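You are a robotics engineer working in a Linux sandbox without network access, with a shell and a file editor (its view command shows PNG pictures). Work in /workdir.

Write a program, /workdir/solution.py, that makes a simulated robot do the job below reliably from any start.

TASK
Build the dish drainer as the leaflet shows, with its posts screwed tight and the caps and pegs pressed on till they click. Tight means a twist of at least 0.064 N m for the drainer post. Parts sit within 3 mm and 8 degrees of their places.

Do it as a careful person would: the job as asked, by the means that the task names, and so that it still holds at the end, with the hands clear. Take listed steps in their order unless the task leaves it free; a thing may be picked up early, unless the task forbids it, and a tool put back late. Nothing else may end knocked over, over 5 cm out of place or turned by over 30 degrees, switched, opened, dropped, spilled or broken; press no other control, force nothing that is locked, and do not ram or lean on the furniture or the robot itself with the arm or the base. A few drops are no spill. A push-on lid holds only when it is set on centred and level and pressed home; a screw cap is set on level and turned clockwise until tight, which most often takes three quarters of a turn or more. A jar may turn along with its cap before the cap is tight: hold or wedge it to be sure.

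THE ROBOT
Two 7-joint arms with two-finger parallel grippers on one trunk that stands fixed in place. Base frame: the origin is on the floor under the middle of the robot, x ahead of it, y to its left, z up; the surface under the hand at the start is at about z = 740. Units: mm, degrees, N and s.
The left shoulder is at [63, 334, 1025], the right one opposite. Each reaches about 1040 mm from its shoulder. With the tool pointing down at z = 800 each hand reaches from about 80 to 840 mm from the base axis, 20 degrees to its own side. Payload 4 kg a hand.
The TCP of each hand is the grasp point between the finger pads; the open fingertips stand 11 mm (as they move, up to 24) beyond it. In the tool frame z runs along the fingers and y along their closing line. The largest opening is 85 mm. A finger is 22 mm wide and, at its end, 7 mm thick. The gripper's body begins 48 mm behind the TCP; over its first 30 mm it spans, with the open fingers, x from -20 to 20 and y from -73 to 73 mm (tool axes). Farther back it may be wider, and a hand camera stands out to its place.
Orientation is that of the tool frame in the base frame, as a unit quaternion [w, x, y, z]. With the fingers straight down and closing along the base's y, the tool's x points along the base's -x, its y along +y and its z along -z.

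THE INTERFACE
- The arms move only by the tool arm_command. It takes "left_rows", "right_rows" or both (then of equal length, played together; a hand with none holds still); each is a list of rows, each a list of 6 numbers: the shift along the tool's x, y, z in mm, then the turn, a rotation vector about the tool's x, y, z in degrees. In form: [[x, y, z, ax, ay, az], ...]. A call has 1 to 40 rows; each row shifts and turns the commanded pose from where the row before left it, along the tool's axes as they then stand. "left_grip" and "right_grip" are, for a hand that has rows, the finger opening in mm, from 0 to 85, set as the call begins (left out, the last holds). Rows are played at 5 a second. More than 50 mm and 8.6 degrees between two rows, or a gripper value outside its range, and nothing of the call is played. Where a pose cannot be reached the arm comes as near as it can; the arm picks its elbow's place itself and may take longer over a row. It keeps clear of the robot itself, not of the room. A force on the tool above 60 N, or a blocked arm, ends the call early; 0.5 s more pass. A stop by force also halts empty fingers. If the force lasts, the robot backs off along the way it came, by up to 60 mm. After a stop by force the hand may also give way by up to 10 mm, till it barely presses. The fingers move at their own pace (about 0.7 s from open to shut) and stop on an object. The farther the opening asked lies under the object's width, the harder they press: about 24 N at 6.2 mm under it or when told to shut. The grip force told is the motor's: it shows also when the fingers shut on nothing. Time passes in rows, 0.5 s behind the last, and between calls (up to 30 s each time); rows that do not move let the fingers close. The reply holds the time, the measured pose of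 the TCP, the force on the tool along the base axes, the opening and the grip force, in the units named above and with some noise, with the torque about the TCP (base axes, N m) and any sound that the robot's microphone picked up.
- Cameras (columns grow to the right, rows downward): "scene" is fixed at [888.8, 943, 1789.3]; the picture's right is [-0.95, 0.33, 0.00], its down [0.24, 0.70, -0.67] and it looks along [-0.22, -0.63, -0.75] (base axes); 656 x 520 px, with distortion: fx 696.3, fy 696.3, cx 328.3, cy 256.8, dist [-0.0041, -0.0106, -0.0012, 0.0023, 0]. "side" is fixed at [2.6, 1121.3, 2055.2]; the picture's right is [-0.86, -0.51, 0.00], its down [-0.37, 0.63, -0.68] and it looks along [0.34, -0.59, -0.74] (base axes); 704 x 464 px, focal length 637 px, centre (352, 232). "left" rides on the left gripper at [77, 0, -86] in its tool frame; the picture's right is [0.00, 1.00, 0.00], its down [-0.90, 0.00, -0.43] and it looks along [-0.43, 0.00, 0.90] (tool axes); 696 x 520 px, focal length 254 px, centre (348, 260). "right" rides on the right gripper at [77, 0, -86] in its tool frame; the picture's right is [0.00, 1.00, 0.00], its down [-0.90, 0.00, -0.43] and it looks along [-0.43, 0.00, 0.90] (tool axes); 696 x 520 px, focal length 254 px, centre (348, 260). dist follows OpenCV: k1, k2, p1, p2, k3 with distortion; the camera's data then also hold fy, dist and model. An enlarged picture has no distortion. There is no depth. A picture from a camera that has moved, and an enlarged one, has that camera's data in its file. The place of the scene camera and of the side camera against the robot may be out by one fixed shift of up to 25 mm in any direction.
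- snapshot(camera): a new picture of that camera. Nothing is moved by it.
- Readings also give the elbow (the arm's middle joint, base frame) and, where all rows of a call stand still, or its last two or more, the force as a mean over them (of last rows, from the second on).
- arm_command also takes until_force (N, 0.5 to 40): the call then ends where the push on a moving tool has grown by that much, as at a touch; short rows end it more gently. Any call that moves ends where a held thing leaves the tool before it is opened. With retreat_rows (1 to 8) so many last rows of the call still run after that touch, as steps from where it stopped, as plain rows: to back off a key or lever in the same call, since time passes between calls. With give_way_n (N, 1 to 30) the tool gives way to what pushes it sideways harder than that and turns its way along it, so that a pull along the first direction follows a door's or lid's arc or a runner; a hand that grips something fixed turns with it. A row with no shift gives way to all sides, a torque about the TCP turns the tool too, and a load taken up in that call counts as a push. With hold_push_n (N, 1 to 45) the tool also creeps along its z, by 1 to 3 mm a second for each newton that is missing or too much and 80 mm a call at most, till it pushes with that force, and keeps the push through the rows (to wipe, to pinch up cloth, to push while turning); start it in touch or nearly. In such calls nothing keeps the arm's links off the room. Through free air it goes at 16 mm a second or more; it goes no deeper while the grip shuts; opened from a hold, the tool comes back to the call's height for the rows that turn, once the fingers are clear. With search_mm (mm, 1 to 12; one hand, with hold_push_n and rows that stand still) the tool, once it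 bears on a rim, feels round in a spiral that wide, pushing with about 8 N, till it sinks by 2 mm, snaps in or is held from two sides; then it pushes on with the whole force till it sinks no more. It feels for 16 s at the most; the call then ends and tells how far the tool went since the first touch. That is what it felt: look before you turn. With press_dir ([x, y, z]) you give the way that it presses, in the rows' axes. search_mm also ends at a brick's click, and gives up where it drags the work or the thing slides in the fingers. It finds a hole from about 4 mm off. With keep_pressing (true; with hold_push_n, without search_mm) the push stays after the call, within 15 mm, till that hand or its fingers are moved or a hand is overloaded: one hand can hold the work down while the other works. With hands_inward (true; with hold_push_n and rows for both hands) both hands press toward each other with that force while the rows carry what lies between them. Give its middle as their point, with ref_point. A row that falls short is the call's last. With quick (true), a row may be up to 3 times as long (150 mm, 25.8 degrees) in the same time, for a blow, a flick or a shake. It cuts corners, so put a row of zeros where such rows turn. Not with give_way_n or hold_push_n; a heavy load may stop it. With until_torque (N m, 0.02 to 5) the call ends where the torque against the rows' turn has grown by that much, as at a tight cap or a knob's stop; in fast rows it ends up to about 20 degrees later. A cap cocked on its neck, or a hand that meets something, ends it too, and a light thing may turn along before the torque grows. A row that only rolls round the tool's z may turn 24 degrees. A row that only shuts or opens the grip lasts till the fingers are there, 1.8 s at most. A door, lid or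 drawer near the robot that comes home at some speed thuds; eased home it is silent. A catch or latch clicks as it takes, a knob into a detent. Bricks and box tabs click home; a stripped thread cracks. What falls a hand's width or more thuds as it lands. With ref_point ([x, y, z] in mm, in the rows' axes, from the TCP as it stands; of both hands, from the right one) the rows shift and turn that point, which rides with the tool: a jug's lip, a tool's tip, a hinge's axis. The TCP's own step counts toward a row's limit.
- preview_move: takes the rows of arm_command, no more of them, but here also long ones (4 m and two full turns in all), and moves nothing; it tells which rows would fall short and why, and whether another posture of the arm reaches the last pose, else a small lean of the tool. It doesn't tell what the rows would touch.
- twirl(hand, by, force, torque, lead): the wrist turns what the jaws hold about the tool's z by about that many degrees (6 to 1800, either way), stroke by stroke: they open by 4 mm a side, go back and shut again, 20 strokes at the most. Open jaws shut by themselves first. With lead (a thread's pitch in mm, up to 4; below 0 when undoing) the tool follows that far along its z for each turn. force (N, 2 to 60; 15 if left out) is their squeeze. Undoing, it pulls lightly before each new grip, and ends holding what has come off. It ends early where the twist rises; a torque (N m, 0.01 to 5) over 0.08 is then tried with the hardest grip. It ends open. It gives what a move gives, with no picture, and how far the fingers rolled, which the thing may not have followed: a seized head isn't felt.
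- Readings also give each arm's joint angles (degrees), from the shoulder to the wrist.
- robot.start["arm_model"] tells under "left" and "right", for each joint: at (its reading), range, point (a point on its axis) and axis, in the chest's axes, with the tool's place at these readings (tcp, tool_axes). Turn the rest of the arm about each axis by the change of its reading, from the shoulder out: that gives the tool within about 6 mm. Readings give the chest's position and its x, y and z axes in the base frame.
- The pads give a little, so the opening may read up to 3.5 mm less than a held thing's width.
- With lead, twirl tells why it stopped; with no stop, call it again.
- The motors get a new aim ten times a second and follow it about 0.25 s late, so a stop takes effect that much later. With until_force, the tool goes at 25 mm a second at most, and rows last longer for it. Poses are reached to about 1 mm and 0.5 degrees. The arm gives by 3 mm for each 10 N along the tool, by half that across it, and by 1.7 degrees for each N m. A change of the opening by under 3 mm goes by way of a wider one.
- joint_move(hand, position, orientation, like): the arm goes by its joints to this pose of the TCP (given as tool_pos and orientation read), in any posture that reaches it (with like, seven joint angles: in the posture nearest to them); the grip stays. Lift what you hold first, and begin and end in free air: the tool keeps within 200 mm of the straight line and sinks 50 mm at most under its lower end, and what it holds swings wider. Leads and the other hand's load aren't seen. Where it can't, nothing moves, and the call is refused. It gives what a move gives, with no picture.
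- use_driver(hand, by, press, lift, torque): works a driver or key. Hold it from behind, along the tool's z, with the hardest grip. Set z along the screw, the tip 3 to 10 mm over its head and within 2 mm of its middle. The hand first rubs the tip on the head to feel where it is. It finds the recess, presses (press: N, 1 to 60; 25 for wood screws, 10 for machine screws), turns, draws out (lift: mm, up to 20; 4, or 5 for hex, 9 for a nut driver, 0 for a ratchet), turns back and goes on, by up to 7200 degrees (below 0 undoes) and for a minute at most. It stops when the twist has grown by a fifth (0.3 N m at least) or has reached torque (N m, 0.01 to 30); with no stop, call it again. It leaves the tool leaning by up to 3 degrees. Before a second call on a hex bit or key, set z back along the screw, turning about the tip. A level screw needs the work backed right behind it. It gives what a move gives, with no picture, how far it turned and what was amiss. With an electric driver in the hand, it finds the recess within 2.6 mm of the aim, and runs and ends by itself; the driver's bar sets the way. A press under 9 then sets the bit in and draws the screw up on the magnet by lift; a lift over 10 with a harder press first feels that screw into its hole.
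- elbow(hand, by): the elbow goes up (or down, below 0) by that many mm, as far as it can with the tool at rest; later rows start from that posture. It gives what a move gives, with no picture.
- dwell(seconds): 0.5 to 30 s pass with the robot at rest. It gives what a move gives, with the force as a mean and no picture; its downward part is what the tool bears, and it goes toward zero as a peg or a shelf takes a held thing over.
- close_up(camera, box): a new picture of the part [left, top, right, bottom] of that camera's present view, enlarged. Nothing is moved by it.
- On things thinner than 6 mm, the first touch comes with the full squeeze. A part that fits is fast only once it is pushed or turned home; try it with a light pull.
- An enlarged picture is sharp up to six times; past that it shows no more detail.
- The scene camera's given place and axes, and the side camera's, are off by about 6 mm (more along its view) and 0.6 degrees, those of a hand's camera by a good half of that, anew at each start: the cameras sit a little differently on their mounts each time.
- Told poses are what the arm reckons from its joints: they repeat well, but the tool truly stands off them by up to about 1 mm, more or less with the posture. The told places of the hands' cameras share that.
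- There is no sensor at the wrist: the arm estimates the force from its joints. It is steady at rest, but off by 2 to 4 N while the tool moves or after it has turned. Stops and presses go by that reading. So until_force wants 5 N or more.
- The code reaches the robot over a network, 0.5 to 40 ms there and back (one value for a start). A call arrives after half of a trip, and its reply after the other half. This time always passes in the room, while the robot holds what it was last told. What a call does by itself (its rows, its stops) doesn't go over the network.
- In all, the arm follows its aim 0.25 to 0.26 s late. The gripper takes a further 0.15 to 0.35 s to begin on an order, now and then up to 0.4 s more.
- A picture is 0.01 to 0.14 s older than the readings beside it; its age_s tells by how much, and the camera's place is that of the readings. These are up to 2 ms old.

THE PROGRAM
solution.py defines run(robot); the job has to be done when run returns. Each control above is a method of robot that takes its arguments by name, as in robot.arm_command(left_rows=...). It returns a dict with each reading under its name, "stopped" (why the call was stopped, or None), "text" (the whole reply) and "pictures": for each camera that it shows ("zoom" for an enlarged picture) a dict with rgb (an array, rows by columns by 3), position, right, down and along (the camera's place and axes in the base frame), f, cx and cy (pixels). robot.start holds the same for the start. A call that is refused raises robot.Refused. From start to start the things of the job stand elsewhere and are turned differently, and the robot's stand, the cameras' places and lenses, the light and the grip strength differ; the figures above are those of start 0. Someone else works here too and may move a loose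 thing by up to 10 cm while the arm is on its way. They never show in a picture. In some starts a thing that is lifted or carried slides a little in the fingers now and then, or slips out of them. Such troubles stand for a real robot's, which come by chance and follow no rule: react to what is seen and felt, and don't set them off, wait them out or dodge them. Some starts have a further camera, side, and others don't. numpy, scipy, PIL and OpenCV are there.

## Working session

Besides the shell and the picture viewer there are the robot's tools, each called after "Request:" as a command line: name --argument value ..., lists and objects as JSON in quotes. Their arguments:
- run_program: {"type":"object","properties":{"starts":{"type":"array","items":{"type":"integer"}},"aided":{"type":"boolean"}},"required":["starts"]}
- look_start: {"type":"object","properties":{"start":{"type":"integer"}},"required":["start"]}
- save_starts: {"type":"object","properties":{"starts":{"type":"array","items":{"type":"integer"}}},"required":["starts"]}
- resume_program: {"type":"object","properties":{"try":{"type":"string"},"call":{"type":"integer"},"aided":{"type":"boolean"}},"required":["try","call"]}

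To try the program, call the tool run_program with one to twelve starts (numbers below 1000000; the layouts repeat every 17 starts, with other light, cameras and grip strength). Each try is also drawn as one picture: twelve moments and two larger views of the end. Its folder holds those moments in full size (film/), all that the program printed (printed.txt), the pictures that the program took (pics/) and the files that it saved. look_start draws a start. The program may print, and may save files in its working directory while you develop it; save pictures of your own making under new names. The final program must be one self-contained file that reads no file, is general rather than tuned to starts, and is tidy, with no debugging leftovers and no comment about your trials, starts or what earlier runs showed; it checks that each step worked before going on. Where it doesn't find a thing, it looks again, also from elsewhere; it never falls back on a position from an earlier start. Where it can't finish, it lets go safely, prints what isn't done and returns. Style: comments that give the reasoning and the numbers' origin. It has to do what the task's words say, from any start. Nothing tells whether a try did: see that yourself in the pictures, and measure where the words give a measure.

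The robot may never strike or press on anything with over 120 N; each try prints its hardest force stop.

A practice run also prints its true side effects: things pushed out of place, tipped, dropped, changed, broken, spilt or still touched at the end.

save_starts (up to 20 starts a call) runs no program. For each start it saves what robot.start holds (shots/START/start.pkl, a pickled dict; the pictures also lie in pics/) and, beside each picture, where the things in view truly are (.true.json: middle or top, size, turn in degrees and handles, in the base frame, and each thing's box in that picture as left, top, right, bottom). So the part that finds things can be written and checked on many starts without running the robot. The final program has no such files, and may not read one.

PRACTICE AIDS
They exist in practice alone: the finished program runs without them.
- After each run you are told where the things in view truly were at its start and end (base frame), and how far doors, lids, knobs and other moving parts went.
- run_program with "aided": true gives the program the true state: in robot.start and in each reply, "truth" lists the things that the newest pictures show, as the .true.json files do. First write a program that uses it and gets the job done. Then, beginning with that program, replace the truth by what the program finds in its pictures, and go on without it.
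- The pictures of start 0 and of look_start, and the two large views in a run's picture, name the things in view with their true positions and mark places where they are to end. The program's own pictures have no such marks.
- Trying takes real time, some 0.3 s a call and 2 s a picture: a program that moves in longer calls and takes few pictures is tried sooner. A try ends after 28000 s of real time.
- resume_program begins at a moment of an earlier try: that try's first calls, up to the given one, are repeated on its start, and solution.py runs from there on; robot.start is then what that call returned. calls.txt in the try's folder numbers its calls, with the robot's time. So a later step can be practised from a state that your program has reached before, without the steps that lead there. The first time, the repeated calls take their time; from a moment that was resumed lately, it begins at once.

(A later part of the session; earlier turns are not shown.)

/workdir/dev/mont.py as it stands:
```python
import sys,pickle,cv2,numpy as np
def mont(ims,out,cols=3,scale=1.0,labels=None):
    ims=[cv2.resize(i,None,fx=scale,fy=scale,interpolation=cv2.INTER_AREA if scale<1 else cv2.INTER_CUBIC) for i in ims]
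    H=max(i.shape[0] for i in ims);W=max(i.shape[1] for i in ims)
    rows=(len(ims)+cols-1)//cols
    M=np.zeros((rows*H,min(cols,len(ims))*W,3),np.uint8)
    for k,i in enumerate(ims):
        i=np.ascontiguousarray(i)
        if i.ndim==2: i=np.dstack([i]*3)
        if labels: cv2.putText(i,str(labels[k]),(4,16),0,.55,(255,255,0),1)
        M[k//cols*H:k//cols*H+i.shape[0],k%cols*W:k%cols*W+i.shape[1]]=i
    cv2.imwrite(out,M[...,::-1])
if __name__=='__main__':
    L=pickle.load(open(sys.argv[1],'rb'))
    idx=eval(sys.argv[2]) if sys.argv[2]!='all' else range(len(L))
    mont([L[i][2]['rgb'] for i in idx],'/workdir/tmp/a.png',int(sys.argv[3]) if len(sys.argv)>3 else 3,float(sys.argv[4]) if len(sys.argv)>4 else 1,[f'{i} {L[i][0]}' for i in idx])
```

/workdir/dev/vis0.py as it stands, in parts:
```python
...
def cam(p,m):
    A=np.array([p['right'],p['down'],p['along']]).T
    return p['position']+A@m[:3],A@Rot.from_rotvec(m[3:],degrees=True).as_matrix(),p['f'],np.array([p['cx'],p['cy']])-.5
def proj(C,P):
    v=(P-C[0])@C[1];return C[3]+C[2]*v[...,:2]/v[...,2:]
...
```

View /workdir/tmp/a.png

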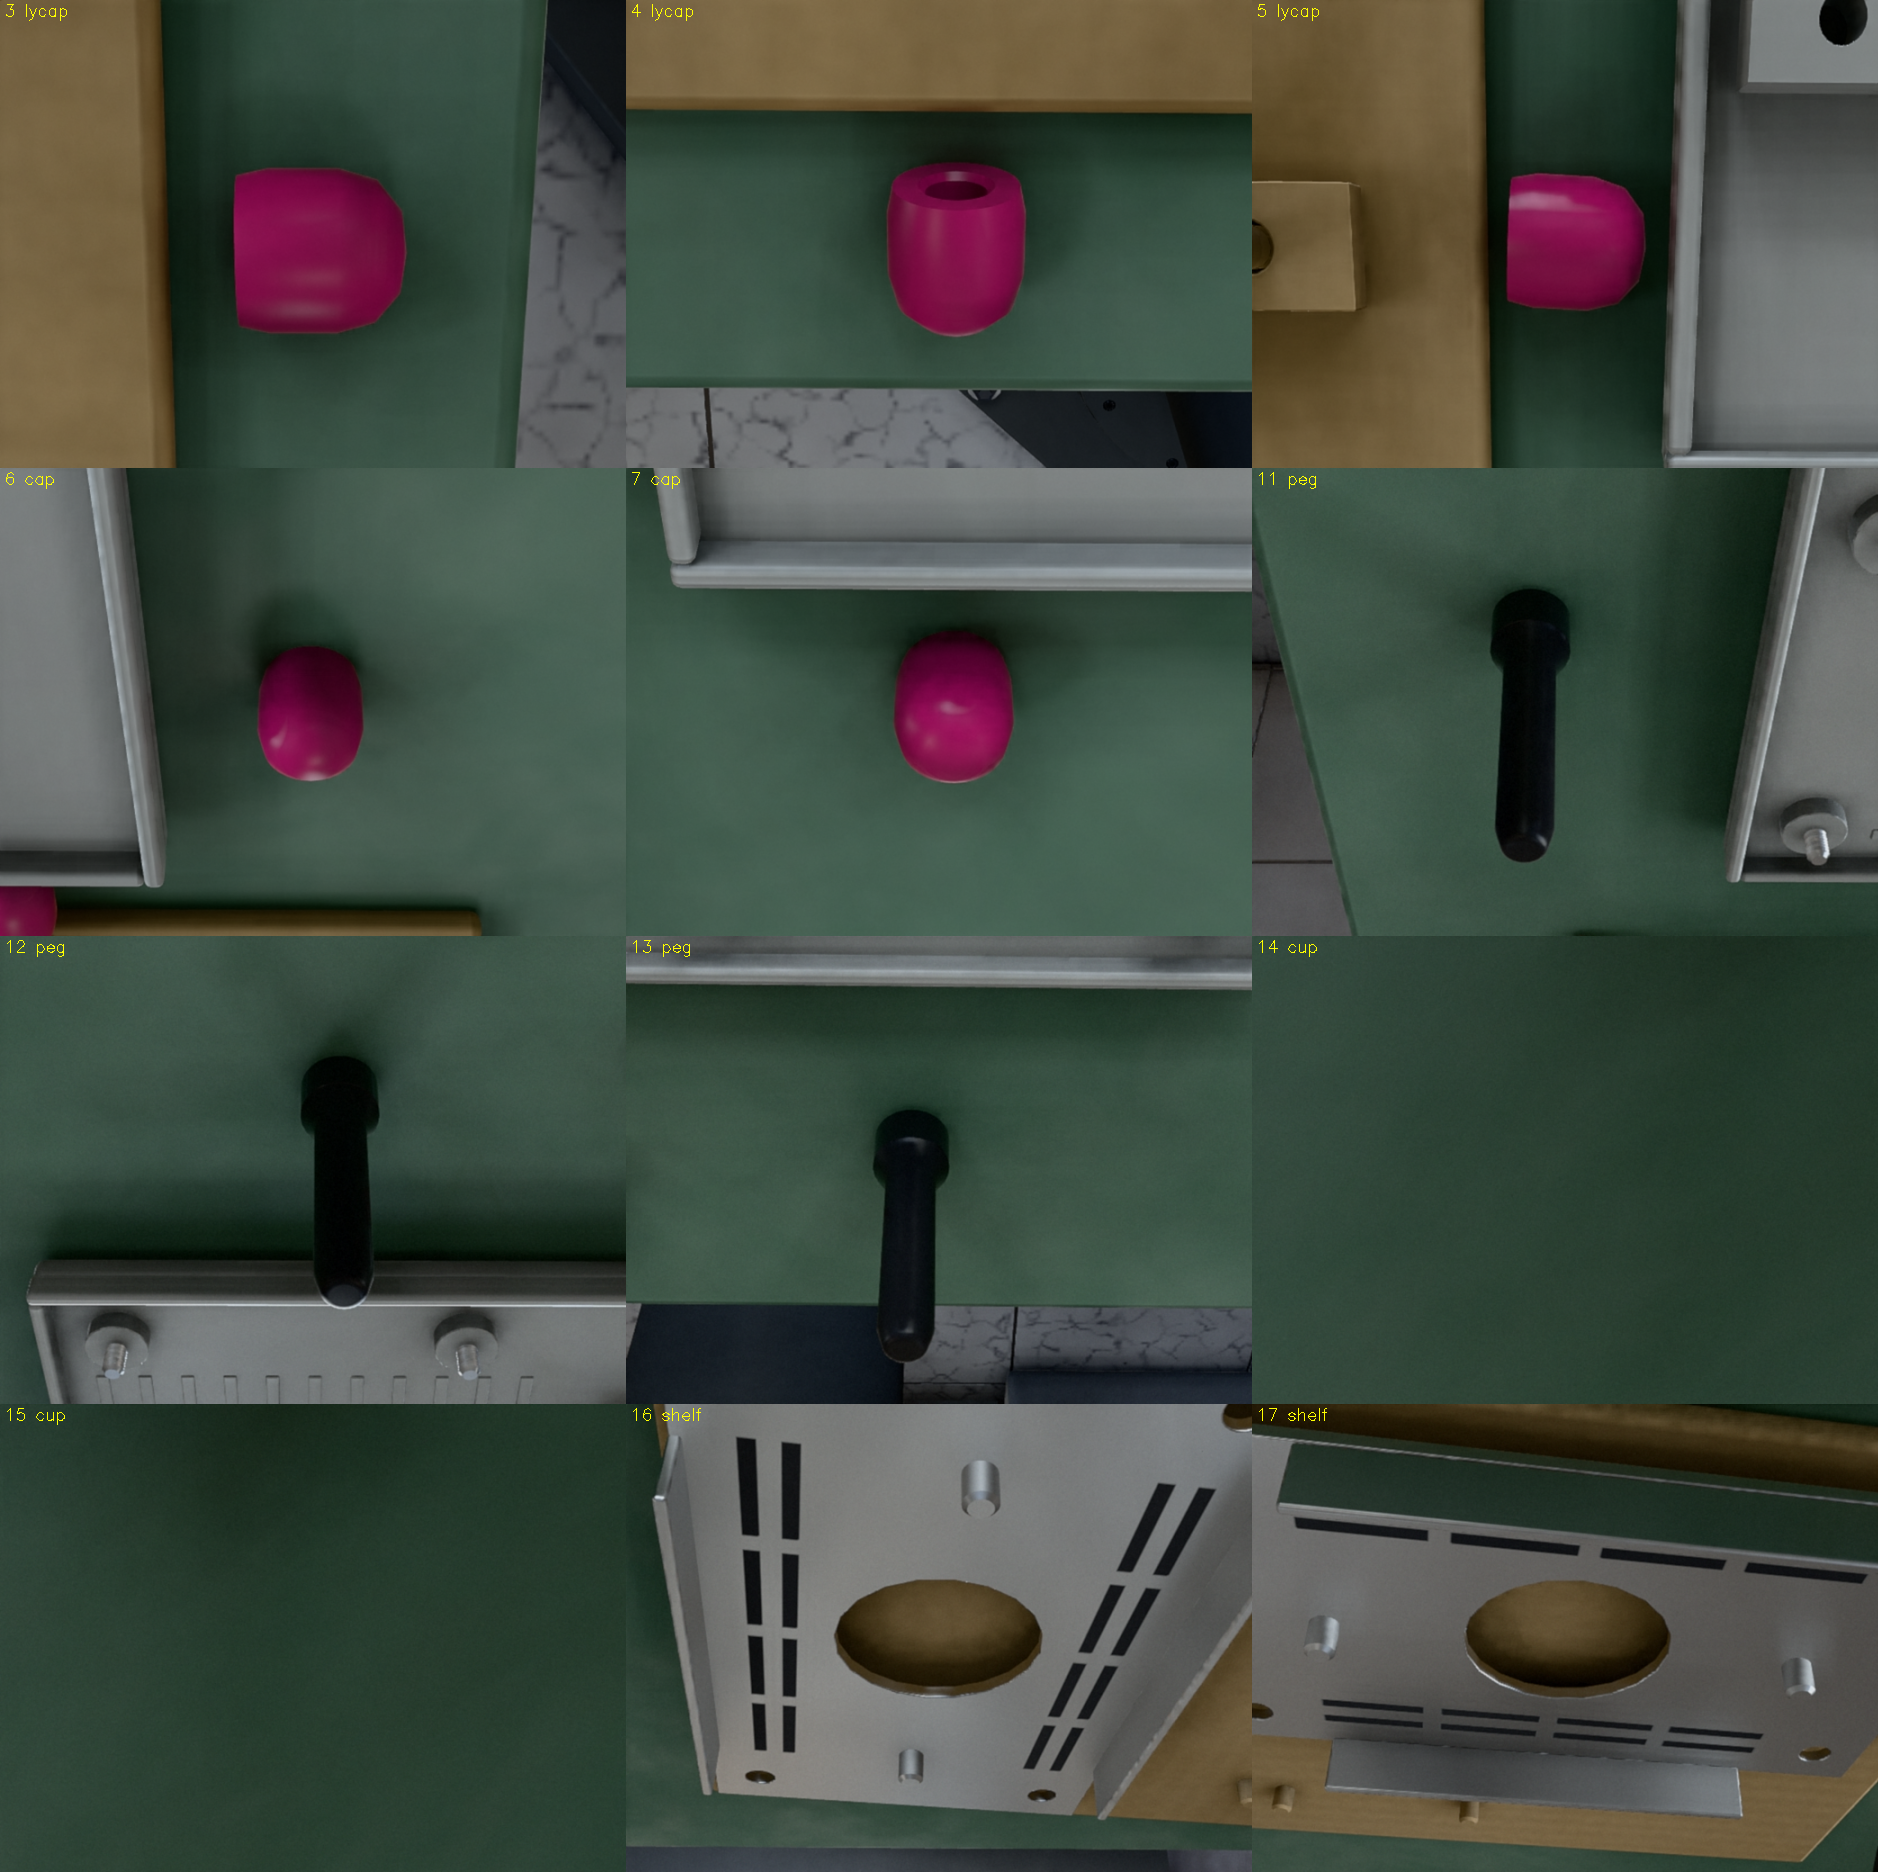

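```bash
cd /workdir
python3 - <<'E'
import sys,json;sys.path.insert(0,'dev')
from vis0 import *
for s in range(17):
    d=pickle.load(open(f'shots/{s}/start.pkl','rb'))
    for h in ('left','right'):
        p=d['pictures'][h];C=cam(p,np.zeros(6));T=json.load(open(f'shots/{s}/pics/000_{h}.true.json'))['things']
        im=cv2.blur(p['rgb'].astype(np.float32),(3,3))
        def col(P):
            u=proj(C,np.array(P,float));ok=(u[:,0]>2)&(u[:,0]<693)&(u[:,1]>2)&(u[:,1]<300)
            if ok.sum()<1: return '-'.ljust(24)
            c=np.median(im[u[ok,1].astype(int),u[ok,0].astype(int)],0);S=c.sum()+20
            return 'L%3d rg%5.2f rb%5.2f    '%(c.mean(),(c[0]-c[1])/S,(c[0]-c[2])/S)
        b=[t for t in T if t['name']=='drainer base'];H=[t for t in T if t['name']=='plate hoop'];cu=[t for t in T if 'cup' in t['name'] or 'cap' in t['name']]
        g=np.random.RandomState(0).randn(50,3)*[30,30,0]
        print(s,h[0],'base',col(b[0]['centre']+g) if b else '-'.ljust(24),'board',col(np.array([*np.mean([t['centre'] for t in H],0)[:2],748])+[-100,0,0]+g*.5) if H else '-'.ljust(24),'table',col(np.array([600,600 if h=='left' else -600,740])+g*2),'pink',col([t['centre'] for t in cu]) if cu else '')
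E
```

```text
0 l base L154 rg 0.00 rb 0.01     board L125 rg 0.07 rb 0.16     table L102 rg-0.07 rb-0.02     pink L 75 rg 0.41 rb 0.24    
0 r base L158 rg 0.00 rb 0.01     board L124 rg 0.07 rb 0.16     table L 89 rg-0.08 rb-0.02     pink L 16 rg 0.42 rb 0.30    
1 l base L180 rg-0.01 rb-0.01     board L133 rg 0.05 rb 0.16     table L 94 rg-0.06 rb-0.02     pink L113 rg 0.33 rb 0.19    
1 r base L153 rg-0.00 rb 0.01     board L112 rg 0.07 rb 0.17     table L 78 rg-0.08 rb-0.01     pink L 75 rg 0.48 rb 0.27    
2 l base L165 rg-0.01 rb-0.01     board L133 rg 0.05 rb 0.15     table L108 rg-0.08 rb-0.03     pink L 98 rg 0.43 rb 0.23    
2 r base L180 rg 0.00 rb 0.00     board L142 rg 0.07 rb 0.15     table L 96 rg-0.07 rb-0.02     pink L 87 rg 0.44 rb 0.24    
3 l base L132 rg-0.01 rb-0.01     board L120 rg 0.06 rb 0.14     table L 88 rg-0.09 rb-0.05     pink L100 rg 0.29 rb 0.15    
3 r base L141 rg-0.00 rb-0.01     board -                        table L 73 rg-0.06 rb-0.02     pink L 49 rg 0.56 rb 0.29    
4 l base L165 rg-0.01 rb-0.01     board L144 rg 0.05 rb 0.13     table L121 rg-0.07 rb-0.04     pink L 99 rg 0.41 rb 0.23    
4 r base L163 rg-0.02 rb-0.02     board L 75 rg 0.05 rb 0.15     table L 73 rg-0.09 rb-0.03     pink L 50 rg 0.51 rb 0.27    
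5 l base L171 rg-0.03 rb-0.02     board L139 rg 0.04 rb 0.13     table L113 rg-0.05 rb 0.00     pink L125 rg 0.25 rb 0.14    
5 r base L198 rg 0.00 rb 0.02     board L167 rg 0.07 rb 0.16     table L103 rg-0.07 rb-0.00     pink -                       
6 l base L145 rg 0.01 rb 0.05     board L125 rg 0.09 rb 0.21     table L 93 rg-0.07 rb 0.01     pink L 76 rg 0.49 rb 0.31    
6 r base L178 rg 0.01 rb 0.04     board L144 rg 0.08 rb 0.20     table L 78 rg-0.07 rb 0.02     pink L 89 rg 0.40 rb 0.26    
7 l base L222 rg 0.00 rb 0.01     board L190 rg 0.07 rb 0.16     table L142 rg-0.05 rb 0.00     pink L121 rg 0.37 rb 0.22    
7 r base L195 rg 0.00 rb 0.01     board L161 rg 0.07 rb 0.16     table L 92 rg-0.08 rb-0.01     pink L 30 rg 0.48 rb 0.32    
8 l base L140 rg 0.00 rb-0.00     board L131 rg 0.07 rb 0.15     table L110 rg-0.06 rb-0.03     pink L 92 rg 0.41 rb 0.23    
8 r base L168 rg 0.01 rb 0.01     board L144 rg 0.07 rb 0.16     table L 62 rg-0.09 rb-0.02     pink L 35 rg 0.60 rb 0.39    
9 l base L113 rg 0.00 rb 0.01     board L105 rg 0.08 rb 0.18     table L 81 rg-0.07 rb-0.02     pink L 71 rg 0.49 rb 0.28    
9 r base L109 rg 0.01 rb 0.03     board L 94 rg 0.09 rb 0.21     table L 38 rg-0.13 rb-0.03     pink L 37 rg 0.54 rb 0.33    
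10 l base L124 rg-0.01 rb-0.01     board L118 rg 0.07 rb 0.16     table L112 rg 0.02 rb 0.04     pink L 74 rg 0.47 rb 0.25    
10 r base L136 rg-0.01 rb-0.02     board L127 rg 0.06 rb 0.15     table L 66 rg-0.09 rb-0.01     pink L 37 rg 0.44 rb 0.24    
11 l base L150 rg 0.02 rb 0.03     board L122 rg 0.09 rb 0.19     table L105 rg-0.05 rb 0.00     pink L 87 rg 0.42 rb 0.26    
11 r base L161 rg-0.00 rb 0.01     board L118 rg 0.07 rb 0.16     table L 85 rg-0.08 rb-0.02     pink L 57 rg 0.54 rb 0.30    
12 l base L162 rg-0.01 rb-0.01     board L134 rg 0.06 rb 0.15     table L 93 rg-0.09 rb-0.06     pink L 72 rg 0.49 rb 0.25    
12 r base L177 rg 0.01 rb 0.01     board L132 rg 0.07 rb 0.16     table L 76 rg-0.08 rb-0.02     pink L 37 rg 0.58 rb 0.36    
13 l base L137 rg-0.00 rb 0.01     board L128 rg 0.06 rb 0.17     table L109 rg-0.07 rb-0.01     pink L109 rg 0.31 rb 0.20    
13 r base L150 rg-0.02 rb-0.01     board L133 rg 0.05 rb 0.14     table L 75 rg-0.12 rb-0.04     pink L 85 rg 0.46 rb 0.25    
14 l base L113 rg 0.01 rb 0.04     board L107 rg 0.09 rb 0.21     table L 97 rg 0.01 rb 0.06     pink L 67 rg 0.49 rb 0.31    
14 r base L108 rg 0.02 rb 0.05     board L102 rg 0.09 rb 0.22     table L 46 rg-0.09 rb 0.02     pink L 48 rg 0.54 rb 0.33    
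15 l base L152 rg 0.00 rb 0.02     board L137 rg 0.07 rb 0.16     table L108 rg-0.07 rb-0.02     pink L101 rg 0.31 rb 0.21    
15 r base L170 rg-0.01 rb 0.01     board L152 rg 0.06 rb 0.15     table L 73 rg-0.10 rb-0.02     pink L 58 rg 0.54 rb 0.29    
16 l base L132 rg-0.01 rb-0.01     board L112 rg 0.06 rb 0.15     table L 86 rg-0.08 rb-0.03     pink L 90 rg 0.42 rb 0.22    
16 r base L130 rg-0.01 rb-0.01     board L106 rg 0.06 rb 0.16     table L 74 rg-0.09 rb-0.03     pink L 49 rg 0.40 rb 0.24    
```

```bash
mkdir -p /workdir/src && cd /workdir && cat > src/a_shapes.py <<'E'
"""Builds the dish drainer in the leaflet's order: hoops, posts, shelf, caps, pegs, cup.

Every part has a small model of convex pieces. The models are fitted to the edges in the
hand cameras' pictures and drawn into a height map, against which grasps and paths are
checked. Each part is looked at again before the grasp, in the hand, and on its place.
Units are mm, degrees, N and s; a pose is a 4 x 4 matrix in the robot's base frame.
"""
import itertools
from collections import namedtuple

import cv2
import numpy as np
from scipy.optimize import least_squares
from scipy.spatial import ConvexHull
from scipy.spatial.transform import Rotation

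UP = np.array([0.0, 0.0, 1.0])
HANDS = ("left", "right")


# ---------------------------------------------------------------------------- poses

def pose(shift=(0, 0, 0), turn=(0, 0, 0)):
    """The pose (or stack of poses) of a shift and a rotation vector."""
    shift, turn = np.broadcast_arrays(np.asarray(shift, float), np.asarray(turn, float))
    result = np.zeros(shift.shape[:-1] + (4, 4))
    matrices = Rotation.from_rotvec(np.radians(turn).reshape(-1, 3)).as_matrix()
    result[..., :3, :3] = matrices.reshape(shift.shape + (3,))
    result[..., :3, 3] = shift
    result[..., 3, 3] = 1
    return result


def spin(degrees):
    return pose(turn=np.multiply.outer(degrees, UP))


def raised(T, height):
    return pose(np.multiply.outer(height, UP)) @ T


def inverse(T):
    return np.linalg.inv(T)


def moved(T, points):
    """Points (n x 3) carried by a pose, or by each of a stack of poses."""
    return np.asarray(points, float) @ np.swapaxes(T[..., :3, :3], -1, -2) + T[..., None, :3, 3]


def turn_of(T):
    return Rotation.from_matrix(T[..., :3, :3]).as_rotvec(degrees=True)


def lean_of(T):
    """The angle between a pose's z axis and the vertical."""
    return np.degrees(np.arccos(np.clip(T[..., 2, 2], -1, 1)))


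def norm(v):
    return np.linalg.norm(v, axis=-1)


def wrapped(degrees):
    return (degrees + 180) % 360 - 180


# ---------------------------------------------------------------------------- models

def block(x, y, z):
    return np.array(list(itertools.product(x, y, z)), float)


def turned(*profile):
    """A convex body of revolution about z, from (radius, height) pairs."""
    a = np.linspace(0, 2 * np.pi, 32, endpoint=False)
    return np.concatenate([np.c_[r * np.cos(a), r * np.sin(a), 0 * a + z] for r, z in profile])


def wire(path, radius):
    """The pieces of a round wire along a path in the xz plane."""
    pieces = []
    for (x0, z0), (x1, z1) in zip(path, path[1:]):
        along = pose((x0, 0, z0), (0, np.degrees(np.arctan2(x1 - x0, z1 - z0)), 0))
        pieces.append(moved(along, turned((radius, 0), (radius, np.hypot(x1 - x0, z1 - z0)))))
    return pieces


class Shape:
    """A kind of thing. Its origin is the middle of its underside, with z up as assembled.

    solids:  convex pieces that take up room
    marks:   (colour, convex piece) pairs whose outlines show in a picture
    screens: pieces that may hide the marks
    cores:   points that have the thing's colour from every side
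    rests:   (rotation vector, yaw period) of each way in which it can lie on a table
    """

    def __init__(self, name, colour, solids, cores=(), rests=(), marks=None, screens=()):
        self.name, self.colour, self.solids, self.screens = name, colour, solids, screens
        self.marks = [(colour, piece) for piece in solids] if marks is None else marks
        self.cores = np.array(cores, float)
        self.vertices = np.concatenate(solids)
        self.middle = (self.vertices.min(0) + self.vertices.max(0)) / 2
        self.faces = [np.unique(ConvexHull(piece).equations.round(5), axis=0) for piece in solids]
        self.rests = [(self.set_down(pose(turn=turn), 0), period) for turn, period in rests]

    def set_down(self, T, support):
        return raised(T, support - moved(T, self.vertices)[:, 2].min())

    def centre(self, T):
        return moved(T, [self.middle])[..., 0, :]


def on_axis(*heights):
    return [(0, 0, z) for z in heights]


# All sizes below were measured in close-ups of the parts, from several sides.
HOLES = [(-138 + 31 * k, y, 27.3) for k in range(5) for y in (-45, 45)]
STUDS = [(x, y, 26.5) for x in (138, 40) for y in (-88, 88)]
TRAY = block((-160, 160), (-110, 110), (0, 19.5))
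HOLE_MARKS = [("dark", turned((3, 0)) + hole) for hole in HOLES]
BASE = Shape(
    "base", "dark",
    [block((-160, 160), (-110, 110), (0, 12))]
    + [block((-160, 160), (105 * s, 110 * s), (0, 20)) for s in (-1, 1)]
    + [block((155 * s, 160 * s), (-110, 110), (0, 20)) for s in (-1, 1)]
    + [block((-151, 0), (37 * s, 53 * s), (0, 27.3)) for s in (-1, 1)]
    + [turned((9.5, 0), (9.5, 17), (3, 26.5)) + (x, y, 0) for x, y, _ in STUDS],
    HOLES, [((0, 0, 0), 360)], HOLE_MARKS + [("plain", TRAY)])

HOOP_HALF = [(45, 0), (45, 66), (43.5, 72.5), (39, 77.3), (32, 79)]
HOOP = Shape(
    "hoop", "dark", wire(HOOP_HALF + [(-x, z) for x, z in HOOP_HALF[::-1]], 3),
    [(x, 0, 79) for x in (0, -15, 15, -30, 30)]
    + [(x, 0, z) for x in (-45, 45) for z in (25, 43, 61)],
    [((0, 0, 0), 180), ((90, 0, 0), 360)])

POST_PIN = turned((4, 114), (4, 126), (2.5, 128))
POST_BODY = turned((7, 0), (7, 114))
POST = Shape("post", "dark", [POST_BODY, POST_PIN], on_axis(60, 10, 35, 85, 105),
             [((0, 0, 0), 0), ((0, 90, 0), 360)], [("dark", POST_BODY)], [POST_PIN])

CAP = Shape("cap", "pink", [turned((8, 0), (9, 4), (9, 13), (7.6, 18), (4.5, 21), (0.1, 21.7))],
            on_axis(10, 4, 16) + [(5, 0, 10), (-5, 0, 10), (0, 5, 10), (0, -5, 10)],
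            [((0, 0, 0), 0), ((0, 90, 0), 360)])

PEG = Shape("peg", "dark",
            [turned((8, 0), (8, 12), (5, 16)), turned((5, 16), (5, 64), (3, 70))],
            on_axis(35, 6, 20, 50, 62), [((0, 0, 0), 0), ((0, 87, 0), 360)])

CUP = Shape("cup", "pink", [turned((23, 0), (26, 60)), turned((29.5, 60), (29.5, 64)),
                            turned((27, 64), (27, 86))],
            on_axis(43, 8, 78) + [(x, y, 43) for x in (-14, 14) for y in (-14, 14)],
            [((0, 0, 0), 0), ((0, 85, 0), 360), ((180, 0, 0), 0)])

SLOTS = [block((x - 1.83, x + 1.83), (y - 14.85, y + 14.85), (4,))
         for x in (-39.5, 39.5, -48.5, 48.5) for y in (-17.55, 17.55, -52.55, 52.55)]
LIPS = [block((61 * s, 64 * s), (-67, 67), (4, 22)) for s in (-1, 1)]
PLATE = block((-64, 64), (-103, 103), (0, 4))
SHELF = Shape("shelf", "dark",
              [PLATE] + LIPS + [turned((4, 4), (4, 14)) + (0, y, 0) for y in (-63, 63)],
              [slot.mean(0) + (0, y, 0) for slot in SLOTS for y in (-9, 9)],
              [((0, 0, 0), 180)], [("dark", slot) for slot in SLOTS], LIPS)

SHEET = moved(pose(turn=(0, 30, 0)), block((0, 2), (-200, 200), (0, 300)))
LEAFLET = Shape("leaflet", "plain", [SHEET])


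def finger_reach(opening):
    """How far the fingertips stand beyond the TCP: they swing on links 57 mm long."""
    return 24 - 0.95 * (57 - np.sqrt(57 ** 2 - (opening / 2 - 5) ** 2))


def gripper_pieces(opening):
    """The fingers, and the rest of the hand, as convex pieces in the tool frame."""
    tip, pad = finger_reach(opening), opening / 2
    fingers, body = [], []
    for s in (-1, 1):
        fingers += [block((-11, 11), (s * pad, s * (pad + 7)), (tip - 6.5, tip)),
                    block((-11, 11), (s * pad, s * (pad + 13.5)), (tip - 38, tip - 6.5))]
        knuckle = block((-14, 14), (s * (pad + 4), s * (pad + 31)), (tip - 46,))
        body += [np.r_[block((-11, 11), (s * pad, s * (pad + 15)), (tip - 28,)), knuckle],
                 np.r_[knuckle, block((-20, 20), (s * 10, s * 73), (-80, -68))]]
    body += [block((-20, 20), (-42, 42), (-102, -52)),
             block((-56, -34), (-25, 25), (-124, -86)),
             turned((44, -100), (48, -330))]
    return fingers, body


CAMERA_PIECES = [block((40, 100), (-16, 16), (-120, -83)), block((36, 80), (-48, 48), (-175, -138))]
E
cat > src/b_vision.py <<'E'


# ---------------------------------------------------------------------------- pictures

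# The hand camera in the tool frame, as the robot's description gives it.
CAMERA = pose((77, 0, -86.3), (0, -25.7, 0)) @ spin(90)
FOCAL, PICTURE = 254.2, np.array([696, 520])
COLOURS = ("dark", "pink", "plain")
# The least step across an edge that counts, as a share of the brightness there.
LEAST_STEP = np.array([0.14, 0.22, 0.04])

# A grid on the table, wider than both arms reach.
CELL, CORNER, GRID = 2.0, np.array([60.0, -860.0]), (560, 860)


def cell_of(points):
    index = np.rint((np.asarray(points)[..., :2] - CORNER) / CELL).astype(int)
    return np.clip(index[..., 0], 0, GRID[0] - 1), np.clip(index[..., 1], 0, GRID[1] - 1)


class View:
    """One picture of a hand camera. `lens` holds that camera's mounting error and white."""

    def __init__(self, picture, lens, told, opening):
        self.lens, self.told = lens, told
        self.focal = picture["f"]
        self.centre = np.array([picture["cx"], picture["cy"]]) - 0.5
        self.rgb = picture["rgb"]
        self.size = np.array(self.rgb.shape[1::-1])
        self.kept = {}
        hand = [moved(told @ inverse(CAMERA), piece) for piece in sum(gripper_pieces(opening), [])]
        self.fingers = self.cover(hand[:-2], 2 + self.focal / 60, told)

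    @property
    def eye(self):
        return self.told @ self.lens.error

    def project(self, points, eye=None):
        eye = self.eye if eye is None else eye
        local = (points - eye[:3, 3]) @ eye[:3, :3]
        return self.centre + self.focal * local[..., :2] / np.maximum(local[..., 2:], 5)

    def scale(self, points):
        """Pixels per mm at these points."""
        return self.focal / np.maximum((points - self.eye[:3, 3]) @ self.eye[:3, 2], 5)

    def cover(self, pieces, margin=0, eye=None):
        """A mask of what these pieces cover in the picture."""
        mask = np.zeros(self.rgb.shape[:2], np.uint8)
        for piece in pieces:
            uv = np.clip(self.project(piece, eye), -20000, 20000)
            if (uv.max(0) > 0).all() and (uv.min(0) < self.size).all():
                cv2.fillConvexPoly(mask, cv2.convexHull(np.rint(uv * 8).astype(np.int32)), 1, shift=3)
        return cv2.dilate(mask, np.ones((2 * int(margin) + 1,) * 2)) if margin >= 1 else mask

    def layers(self):
        """Brightness, and red less green, both smoothed against the grain."""
        rgb = cv2.GaussianBlur(self.rgb.astype(np.float32) / self.lens.white, (0, 0), 0.8)
        return rgb.mean(2), rgb[..., 0] - rgb[..., 1], rgb[..., 0] - rgb[..., 2]

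    def sample(self, uv):
        """Brightness and redness at these pixels (rows x columns x 2)."""
        if "layers" not in self.kept:
            self.kept["layers"] = np.dstack(self.layers()[:2])
        values = cv2.remap(self.kept["layers"], uv.astype(np.float32), None, cv2.INTER_LINEAR,
                           borderMode=cv2.BORDER_REPLICATE)
        return values[..., 0], values[..., 1]

    def share(self, colour):
        """How surely each pixel has this colour, from 0 to 1."""
        light, red, warm = self.layers()
        if colour == "dark":
            # Darker than its surroundings within about 25 mm, so that shade does not count.
            width = 2 * int(self.focal / 25) + 1
            around = cv2.morphologyEx(light, cv2.MORPH_CLOSE, np.ones((width, width)))
            value = np.where(red < 0.5 * light + 5, (0.82 - (light + 3) / (around + 3)) / 0.25, 0)
        elif colour == "pink":
            value = (red / (light + 7) - 0.45) / 0.3
        elif colour == "table":
            value = (-red / (light + 7) - 0.06) / 0.06
        else:
            value = np.where(red < 0.45 * light, (warm / (light + 7) - 0.28) / 0.1, 0)
        return np.clip(value, 0, 1).astype(np.float32)

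    def from_above(self, image, height):
        """The image thrown onto the level plane at this height, on the table's grid."""
        eye = self.eye
        steps = np.c_[(0, CELL, 0), (CELL, 0, 0), np.r_[CORNER, height] - eye[:3, 3]]
        lens = np.array([[self.focal, 0, self.centre[0]], [0, self.focal, self.centre[1]], UP])
        plane = cv2.warpPerspective(image, lens @ eye[:3, :3].T @ steps, GRID[::-1],
                                    flags=cv2.INTER_LINEAR | cv2.WARP_INVERSE_MAP)
        depth = eye[:3, 2] @ steps
        ahead = np.add.outer(np.arange(GRID[0]) * depth[1], np.arange(GRID[1]) * depth[0])
        return plane * (np.abs(ahead + depth[2] - 400) < 380)


class Evidence:
    """How well several views agree that a point in space has a colour."""

    def __init__(self, views, colour, known=()):
        self.images = []
        for view in views:
            valid = 1 - np.maximum(view.fingers, view.cover(known, 1)).astype(np.float32)
            self.images.append((view, view.share(colour) * valid, valid))
        self.planes = {}

    def at(self, height):
        height = 2 * round(height / 2)
        if height not in self.planes:
            hits = sum(view.from_above(image, height) for view, image, _ in self.images)
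            looks = sum(view.from_above(valid, height) for view, _, valid in self.images)
            self.planes[height] = hits / (looks + 0.2)
        return self.planes[height]


# ---------------------------------------------------------------------------- fitting

Outline = namedtuple("Outline", "points normals colours")
Fit = namedtuple("Fit", "pose agreement count")


def outline(shape, T, view, known=()):
    """Points of the model that lie on its visible outline, with outward normals in the picture."""
    points, normals, colours = [], [], []
    for colour, piece in shape.marks:
        uv = view.project(moved(T, piece))
        order = cv2.convexHull(uv.astype(np.float32), returnPoints=False)[:, 0]
        order = np.r_[order, order[0]]
        sides = np.diff(uv[order], axis=0)
        run = np.r_[0, np.cumsum(norm(sides))]
        count = int(np.clip(run[-1] / (2 + view.focal / 130), 6, 80))
        at = (np.arange(count) + 0.5) * run[-1] / count
        side = sides[np.clip(np.searchsorted(run, at) - 1, 0, len(sides) - 1)]
        points.append(np.stack([np.interp(at, run, piece[order, k]) for k in range(3)], 1))
        normals.append(side[:, ::-1] * (1, -1) / (norm(side)[:, None] + 1e-9))
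        colours.append(np.full(count, COLOURS.index(colour)))
    points, normals, colours = map(np.concatenate, (points, normals, colours))
    own = [piece for colour, piece in shape.marks if colour != "plain"] + list(shape.screens)
    hidden = view.cover([moved(T, piece) for piece in own])
    if shape.colour != "pink":
        # Black on black shows no edge, or the wrong one.
        hidden |= view.fingers | view.cover(known, 1 + view.focal / 400)
    beside = np.rint(view.project(moved(T, points)) + 2 * normals).astype(int)
    good = ((beside > 3) & (beside < view.size - 4)).all(1)
    good[good] = hidden[beside[good, 1], beside[good, 0]] == 0
    return Outline(points[good], normals[good], colours[good])


def edge_strength(view, line, inside, outside):
    """The step from the outside to the inside, in units of the least step that counts."""
    (light_in, red_in), (light_out, red_out) = view.sample(inside), view.sample(outside)
    colours = line.colours[:, None]
    step = np.where(colours == 0, light_out - light_in, red_in - red_out)
    return step, step / (np.maximum(light_in, light_out) + 10) / LEAST_STEP[colours]


def find_edges(view, line, T, reach):
    """For each outline point the sharpest fitting edge within reach, and whether there is one."""
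    world = moved(T, line.points)
    span = np.clip(reach * np.median(view.scale(world)), 2, 30)
    offsets = np.linspace(-span, span, 25)
    normals = line.normals[:, None]
    uv = view.project(world)[:, None] + offsets[:, None] * normals
    half = max(1.3, span / 12)
    step, strength = edge_strength(view, line, uv - half * normals, uv + half * normals)
    rows = np.arange(len(uv))
    best = (step * (1 - 0.4 * (offsets / span) ** 2))[:, 1:-1].argmax(1) + 1
    before, peak, after = step[rows, best - 1], step[rows, best], step[rows, best + 1]
    fine = np.clip(0.5 * (before - after) / np.minimum(before - 2 * peak + after, -1e-6), -2, 2)
    edges = uv[rows, best] + (fine * span / 12)[:, None] * line.normals
    return edges, (strength[rows, best] > 1) & (np.abs(fine) < 2)


def fit(shape, guess, views, spread, axes=None, known=()):
    """The pose near `guess` at which the model's outlines lie on the pictures' edges.

    `spread` tells how far the guess may be off: three shifts and three turns about the
    thing's middle, along `axes` (the base's if left out).
    """
    spread = np.array(spread, float)
    frame = pose(shape.centre(guess))
    if axes is not None:
        frame[:3, :3] = axes[:3, :3]
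    local = inverse(frame) @ guess

    def at(change):
        return frame @ pose(change[..., :3], change[..., 3:]) @ local

    def outlines(change):
        lines = [(view, outline(shape, at(change), view, known)) for view in views]
        return [(view, line) for view, line in lines if len(line.points) > 3]

    # First a coarse draw from the spread, as edges alone would settle on a neighbour.
    change, draw = np.zeros(6), np.random.default_rng(0).normal(size=(700, 6))
    draw[0] = 0
    for share, band in ((1, 2.5), (0.4, 1.8), (0.15, 1.2)) if spread[:3].max() > 1 else ():
        trials = change + draw * spread * share
        poses, score, count = at(trials), 0, 1
        for view, line in outlines(change):
            line = Outline(*(column[::1 + len(line.points) // 70] for column in line))
            uv = view.project(moved(poses, line.points)).swapaxes(0, 1)
            across = max(1.5, band * view.scale(frame[:3, 3])) * line.normals[:, None]
            strength = edge_strength(view, line, uv - across, uv + across)[1]
            score, count = score + np.clip(strength, -1, 3).sum(0), count + len(uv)
        change = trials[np.argmax(score / count - 0.01 * ((trials / spread) ** 2).sum(1))]

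    # Then Gauss-Newton on the edges. A seventh unknown lets the outline swell or shrink.
    state, prior = np.r_[change, 0], np.r_[spread, 0.2] ** -2.0
    nudges = np.r_[np.zeros((1, 6)), np.eye(6) * 0.01]
    agreement = count = 0
    for reach in (3, 2, 1.2, 1.2):
        matched = [(view, line, *find_edges(view, line, at(state[:6]), reach))
                   for view, line in outlines(state[:6])]
        for _ in range(3):
            normal, pull, near = np.diag(prior), -prior * state, []
            for view, line, edges, found in matched:
                world = moved(at(state[:6] + nudges), line.points)
                scale = view.scale(world[0])
                miss = ((view.project(world) - edges) * line.normals).sum(2) / scale
                slope = np.c_[(miss[1:] - miss[0]).T / 0.01, np.ones(len(edges))]
                miss, noise = miss[0] + state[6], np.hypot(0.2, 0.4 / scale)
                # A view's points share its errors, so together they weigh as 30 at most.
                weight = found * min(1, 30 / (found.sum() + 1)) / noise ** 2
                weight = weight / (1 + (miss / (noise * reach)) ** 2)
                normal, pull = normal + slope.T * weight @ slope, pull - slope.T @ (weight * miss)
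                near.append(found & (np.abs(miss) < 0.45 + 0.8 / scale))
            state = state + np.linalg.solve(normal, pull)
        if near:
            agreement, count = np.concatenate(near).mean(), np.concatenate(near).sum()
    return Fit(at(state[:6]), agreement, count)


def candidates(shape, evidence, rests, supports, area, most):
    """The likeliest poses, by how many of the shape's cores have its colour."""
    found = []
    for (rest, period), support in itertools.product(rests, supports):
        cores = moved(raised(rest, support), shape.cores)
        anchor = cores[0] * (1, 1, 0)
        first = evidence.at(cores[0, 2]) * area
        rows, columns = np.nonzero(first > 0.45)
        keep = np.argsort(-first[rows, columns], kind="stable")[:6000]
        spots = CORNER + CELL * np.c_[rows[keep], columns[keep]]
        # Yaw steps that move the farthest core by 3 mm.
        steps = int(np.radians(period) * norm((cores - anchor)[:, :2]).max() / 3) + 1
        yaws = np.arange(steps) * period / steps
        offsets = moved(spin(yaws), cores - anchor)
        score = sum(evidence.at(core[2])[cell_of(spots[:, None] + offsets[:, k, :2])]
                    for k, core in enumerate(cores)) / len(cores)
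        taken = []
        for k in np.argsort(-score.max(1)):
            if score[k].max() < 0.45 or len(taken) == most:
                break
            if all(norm(spots[k] - spot) > 12 for spot in taken):
                taken.append(spots[k])
                T = pose((*spots[k], support)) @ spin(yaws[score[k].argmax()]) @ pose(-anchor) @ rest
                found.append((score[k].max(), T))
    return [T for _, T in sorted(found, key=lambda entry: -entry[0])]


class Lens:
    """What is learnt about one hand camera: how it sits on its mount, and its colour cast."""

    def __init__(self):
        self.error, self.white = np.eye(4), np.ones(3, np.float32)


def calibrate(sightings):
    """Fits the cameras' mounting errors and the base's pose to the rails' holes.

    `sightings` pairs each view with the base's pose as that view alone shows it.
    """
    holes = Shape("holes", "dark", [TRAY], marks=HOLE_MARKS)
    lenses = list({id(view.lens): view.lens for view, _ in sightings}.values())
    edges = []
    for view, T in sightings:
        line = outline(holes, T, view)
        uv, found = find_edges(view, line, T, 1.2)
        edges.append((view, line.points[found], line.normals[found], uv[found]))
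    start = sightings[0][1]

    def unpack(x):
        errors = {id(lens): pose(*x[5 + 6 * k:11 + 6 * k].reshape(2, 3))
                  for k, lens in enumerate(lenses)}
        return pose(x[:3]) @ start @ spin(x[3]), errors

    def misses(x):
        base, errors = unpack(x)
        result = []
        for view, points, normals, uv in edges:
            world = moved(base, points)
            seen = view.project(world, view.told @ errors[id(view.lens)])
            miss = ((seen - uv) * normals).sum(1) / view.scale(world) + x[4]
            result.append(miss / 0.3 * np.sqrt(8 / len(miss)))
        # The described errors of a mount (4 mm, 0.4 degrees) and of the table's height.
        result += [x[5:] / np.tile([4, 4, 4, 0.4, 0.4, 0.4], len(lenses)), [(base[2, 3] - 740) / 1.5]]
        return np.concatenate(result)

    base, errors = unpack(least_squares(misses, np.zeros(5 + 6 * len(lenses))).x)
    for lens in lenses:
        lens.error = errors[id(lens)]
    # The tray is a neutral grey.
    for view, T in sightings:
        uv = view.project(moved(T, [(x, y, 10) for x in range(-130, -20, 10) for y in (-15, 0, 15)]))
        columns, rows = np.clip(uv, 0, view.size - 1).astype(int).T
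        grey = np.median(view.rgb[rows, columns], 0)
        view.lens.white = np.clip(grey / grey.mean(), 0.85, 1.15).astype(np.float32)
    return base
E
cat > dev/off.py <<'E'
import pickle,json,time,sys,glob
for f in sorted(glob.glob('/workdir/src/[a-c]_*.py')): exec(compile(open(f).read(),f,'exec'))
sys.path.insert(0,'/workdir/dev')
from mont import mont
np.set_printoptions(precision=2,suppress=True,linewidth=170)
def q2T(p,q):
    T=pose(p);T[:3,:3]=Rotation.from_quat([q[1],q[2],q[3],q[0]]).as_matrix();return T
def load(path,lenses=None):
    L=pickle.load(open(path,'rb'));lenses=lenses or {h:Lens() for h in HANDS};out=[];off={}
    for tag,h,p,r in L:
        if h not in HANDS: out.append(None);continue
        T=np.eye(4);A=np.c_[p['right'],p['down'],p['along']];U,_,V=np.linalg.svd(A);T[:3,:3]=U@V
        tool=q2T(r[h+'_tool_pos'],r[h+'_orientation'])
        off.setdefault(h,p['position']-(tool@CAMERA)[:3,3]);T[:3,3]=p['position']-off[h]
        v=View(p,lenses[h],T,r[h+'_gripper_width']);v.tag=tag;v.hand=h;v.tool=tool;out.append(v)
    return out,lenses
def truth(s):
    D={}
    for f in glob.glob(f'/workdir/shots/{s%17}/pics/*.true.json'):
        for t in json.load(open(f))['things']: D[(t['name'],tuple(t['centre']))]=t
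    return list(D.values())
def draw(view,items,known=(),mask=True):
    im=view.rgb.copy()
    if mask:
        for c in cv2.findContours(view.fingers,cv2.RETR_LIST,cv2.CHAIN_APPROX_NONE)[0]: cv2.drawContours(im,[c],-1,(0,120,255),1)
    for shape,T in items:
        line=outline(shape,T,view,known)
        if len(line.points)<2: continue
        e,ok=find_edges(view,line,T,1.2)
        for u,k in zip(view.project(moved(T,line.points)),ok): cv2.circle(im,tuple(int(round(v)) for v in u),0 if view.focal<300 else 1,(0,255,0) if k else (255,255,0),-1)
    return im
def yaw_of(T): return np.degrees(np.arctan2(T[1,0],T[0,0]))
def calib(V,b):
    S=[]
    for v in V:
        if v is not None and (v.tag=='cal' or v.tag.startswith('base')):
            f=fit(BASE,b,[v],(4,4,3,.3,.3,1));S.append((v,f.pose))
    S[0]=(S[0][0],S[0][1])
    return calibrate(S),S
E
cat > dev/t1.py <<'E'
exec(open('/workdir/dev/off.py').read())
ALL=np.ones(GRID)
for s in (0,4,7,10,14,16):
    V,lenses=load(f'runs/011_start{s}/log.pkl')
    tb=[t for t in truth(s) if 'base' in t['name']][0];print(s,tb['centre'],tb['yaw'])
    for k in (0,1,6,11):
        t=time.time();v=V[k]
        C=candidates(BASE,Evidence([v],'dark'),BASE.rests,[740],ALL,4)
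        F=[fit(BASE,c@f,[v],(2,2,3,.3,.3,1)) for c in C[:3] for f in (np.eye(4),pose((-152,0,0))@spin(180))]
        F.sort(key=lambda f:-f.count)
        print('  ',k,len(C),[(f.pose[:3,3],round(yaw_of(f.pose),1),round(f.agreement,2),f.count) for f in F[:2]],'%.1fs'%(time.time()-t))
    b,S=calib(V,pose((*tb['centre'][:2],740))@spin(tb['yaw']))
    print('  cal',b[:3,3],yaw_of(b),lean_of(b),[np.r_[l.error[:3,3],turn_of(l.error),l.white] for l in lenses.values()])
    for v,_ in S:
        f=fit(BASE,b,[v],(1,1,.01,.01,.01,.5));print('     ',v.hand,f.pose[:2,3]-b[:2,3],'%.2f %.2f'%(yaw_of(f.pose)-yaw_of(b),f.agreement),end='')
    print()
mont([draw(V[k],[(BASE,b)]) for k in (1,6,7,8,9,11)],'tmp/a.png',3)
E
python3 dev/t1.py 2>&1 | sed 's/np.float64//g; s/np.int64//g; s/array//g'
```

```text
0 [604.0, 0.0, 753.0] -11.0
   0 4 [(([608.43,  12.59, 738.81]), (-11.1), (0.36), (43)), (([590.62, 404.69, 739.73]), (90.1), (0.31), (41))] 0.7s
   1 4 [(([603.92,  -3.04, 745.04]), (-10.8), (0.51), (63)), (([452.98,  26.91, 741.19]), (169.0), (0.3), (40))] 0.6s
   6 4 [(([573.59,   5.98, 740.97]), (-11.1), (0.64), (82)), (([424.52,  34.91, 740.57]), (169.1), (0.54), (70))] 0.6s
   11 4 [(([570.1 ,   9.42, 742.67]), (-10.9), (0.58), (74)), (([420.86,  38.09, 742.8 ]), (169.0), (0.55), (66))] 0.6s
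  cal [604.29   0.19 739.65] -11.025182555594313 0.36728264112064346 [([ 1.32,  5.18,  3.03,  0.82, -0.23, -0.  ,  1.01,  1.  ,  0.99]), ([-3.96, -1.08,  6.23,  0.39, -0.03,  0.22,  1.01,  1.01,  0.98])]
      left [0.04 0.14] 0.09 0.90      left [-0.01  0.19] 0.03 0.91      left [-0.   -0.31] 0.02 0.94      right [-0.06  0.16] -0.04 0.95      right [0.21 0.29] 0.10 0.86      right [-0.05  0.65] 0.16 0.89
4 [397.0, -60.0, 753.0] 18.0
   0 4 [(([481.  , 191.8 , 738.59]), (-90.2), (0.21), (30)), (([481.62, 280.73, 739.46]), (90.0), (0.19), (27))] 0.7s
   1 4 [(([418.65,  93.21, 735.8 ]), (-89.5), (0.28), (30)), (([418.06, 244.24, 735.16]), (89.9), (0.3), (27))] 0.6s
   6 4 [(([412.23, 180.25, 737.06]), (-90.3), (0.28), (33)), (([412.37, 148.96, 735.26]), (-90.2), (0.21), (29))] 0.7s
   11 4 [(([395.47, -58.01, 740.5 ]), (18.1), (0.95), (133)), (([ 251.09, -105.39,  740.72]), (-161.9), (0.59), (82))] 0.6s
  cal [396.64 -60.06 739.84] 17.929055250074242 0.05762840819978832 [([ 3.35, -0.63, -0.06, -0.23,  0.12,  0.1 ,  0.98,  1.01,  1.02]), ([-1.02, -1.18,  0.88,  0.1 , -0.05,  0.17,  0.96,  1.02,  1.02])]
      left [-0.    0.14] 0.03 0.95      left [-0.03 -0.11] -0.09 0.83      left [-0.11 -0.17] -0.04 0.94      right [ 0.14 -0.11] -0.02 0.81      right [0.06 0.14] 0.09 0.87      right [ 0.24 -0.33] -0.16 0.91
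7 [402.0, 105.0, 753.0] -178.0
   0 4 [(([412.67, 126.06, 743.7 ]), (-178.3), (0.21), (21)), (([402.14, 128.28, 736.32]), (-178.4), (0.2), (20))] 0.7s
   1 4 [(([400.94, 439.83, 735.26]), (89.9), (0.35), (39)), (([399.91, 270.44, 737.03]), (-90.3), (0.26), (36))] 0.6s
   6 4 [(([407.33, 107.6 , 742.86]), (-177.7), (0.96), (134)), (([407.35, 107.67, 742.9 ]), (-177.7), (0.96), (134))] 0.6s
   11 4 [(([548.48, 102.73, 739.17]), (2.0), (0.24), (30)), (([562.87, 104.05, 738.42]), (2.2), (0.22), (28))] 0.6s
  cal [402.49 104.75 739.23] -177.52519581059013 0.424539804598696 [([-4.25,  3.07,  3.05,  0.32, -0.03, -0.2 ,  1.02,  1.01,  0.97]), ([ 2.38, -4.52,  6.7 ,  0.19,  0.05, -0.4 ,  1.01,  1.01,  0.97])]
      left [-0.01  0.13] -0.16 0.94      left [0.15 0.01] 0.11 0.84      left [-0.17 -0.05] 0.05 0.92      right [-0.16  0.16] -0.02 0.94      right [0.08 0.07] -0.04 0.90      right [-0.12  0.27] -0.16 0.92
10 [614.0, -123.0, 753.0] -86.0
   0 4 [(([ 598.41, -112.82,  743.4 ]), (-86.4), (0.4), (49)), (([590.91,  44.67, 734.93]), (93.9), (0.29), (38))] 0.6s
   1 4 [(([ 604.81, -125.4 ,  738.44]), (-86.0), (0.46), (61)), (([595.07,  12.62, 739.45]), (93.8), (0.32), (42))] 0.7s
   6 4 [(([542.43, 242.48, 734.46]), (90.4), (0.35), (39)), (([542.94,  90.79, 733.2 ]), (-90.0), (0.25), (33))] 0.7s
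   11 4 [(([ 602.59, -122.34,  738.11]), (-86.0), (0.37), (50)), (([592.17,  31.09, 739.13]), (93.7), (0.22), (28))] 0.7s
  cal [ 613.2  -123.68  740.43] -85.89945698092666 0.02769596475030596 [([ 0.21, -0.84, -2.75, -0.26, -0.13, -0.11,  0.98,  1.01,  1.02]), ([ 1.66, -0.11, -1.69,  0.32, -0.18, -0.21,  0.97,  1.01,  1.03])]
      left [-0.11 -0.21] -0.09 0.89      left [-0.26 -0.25] -0.08 0.93      left [-0.02 -0.06] -0.09 0.86      right [ 0.16 -0.  ] 0.11 0.92      right [ 0.18 -0.17] 0.03 0.92      right [-0.15  0.04] 0.00 0.89
14 [498.0, -119.0, 753.0] -92.0
   0 4 [(([ 576.81, -120.77,  740.53]), (-90.9), (0.24), (31)), (([ 575.79, -118.46,  742.66]), (-91.0), (0.19), (25))] 0.6s
   1 4 [(([499.31, -90.3 , 739.68]), (-91.6), (0.61), (86)), (([503.16,  62.19, 737.39]), (88.7), (0.54), (76))] 0.6s
   6 4 [(([ 497.94, -115.78,  740.28]), (-91.4), (0.85), (109)), (([501.48,  37.03, 741.96]), (88.6), (0.55), (72))] 0.6s
   11 4 [(([ 576.47, -118.92,  740.02]), (-91.7), (0.23), (31)), (([ 576.64, -118.81,  740.52]), (-91.6), (0.21), (29))] 0.6s
  cal [ 498.48 -118.75  740.01] -91.42606607621455 0.04543603849948891 [([-0.49,  1.32,  2.27,  0.11,  0.12,  0.03,  1.05,  1.02,  0.93]), ([-0.21,  3.46, -2.28,  0.72,  0.26,  0.04,  1.07,  1.02,  0.91])]
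      left [ 0.04 -0.24] 0.05 0.92      left [0.49 0.04] 0.08 0.89      left [-0.16 -0.05] 0.01 0.91      right [-0.05  0.13] -0.07 0.95      right [ 0.12 -0.12] -0.03 0.87      right [-0.32  0.19] -0.03 0.90
16 [535.0, -20.0, 753.0] -90.0
   0 4 [(([524.86, 174.66, 742.59]), (89.8), (0.22), (31)), (([494.33, 214.44, 735.84]), (-90.5), (0.21), (29))] 0.6s
   1 4 [(([495.98, 329.19, 740.46]), (90.1), (0.28), (36)), (([494.15, 189.23, 742.28]), (-91.2), (0.24), (31))] 0.6s
   6 4 [(([526.85, 146.54, 741.86]), (89.9), (0.28), (39)), (([525.76,  -4.52, 743.06]), (-90.2), (0.23), (30))] 0.6s
   11 4 [(([523.14, -15.86, 738.2 ]), (-90.4), (0.36), (41)), (([522.85, -16.02, 738.84]), (-90.5), (0.32), (36))] 0.6s
  cal [537.54 -19.51 745.97] -89.14728761965391 0.32862554408374 [([-2.7 , -0.93, -0.85, -0.14,  0.25, -0.9 ,  0.98,  1.02,  1.01]), ([ 2.05, -1.06, -8.41,  0.29,  0.17, -1.25,  0.99,  1.01,  0.99])]
      left [ 0.13 -0.14] -0.03 0.95      left [0.17 0.2 ] 0.05 0.78      left [-0.04  0.11] -0.03 0.92      right [0.19 0.11] -0.06 0.87      right [ 0.01 -0.26] 0.14 0.93      right [-0.93  0.25] -0.18 0.86
```

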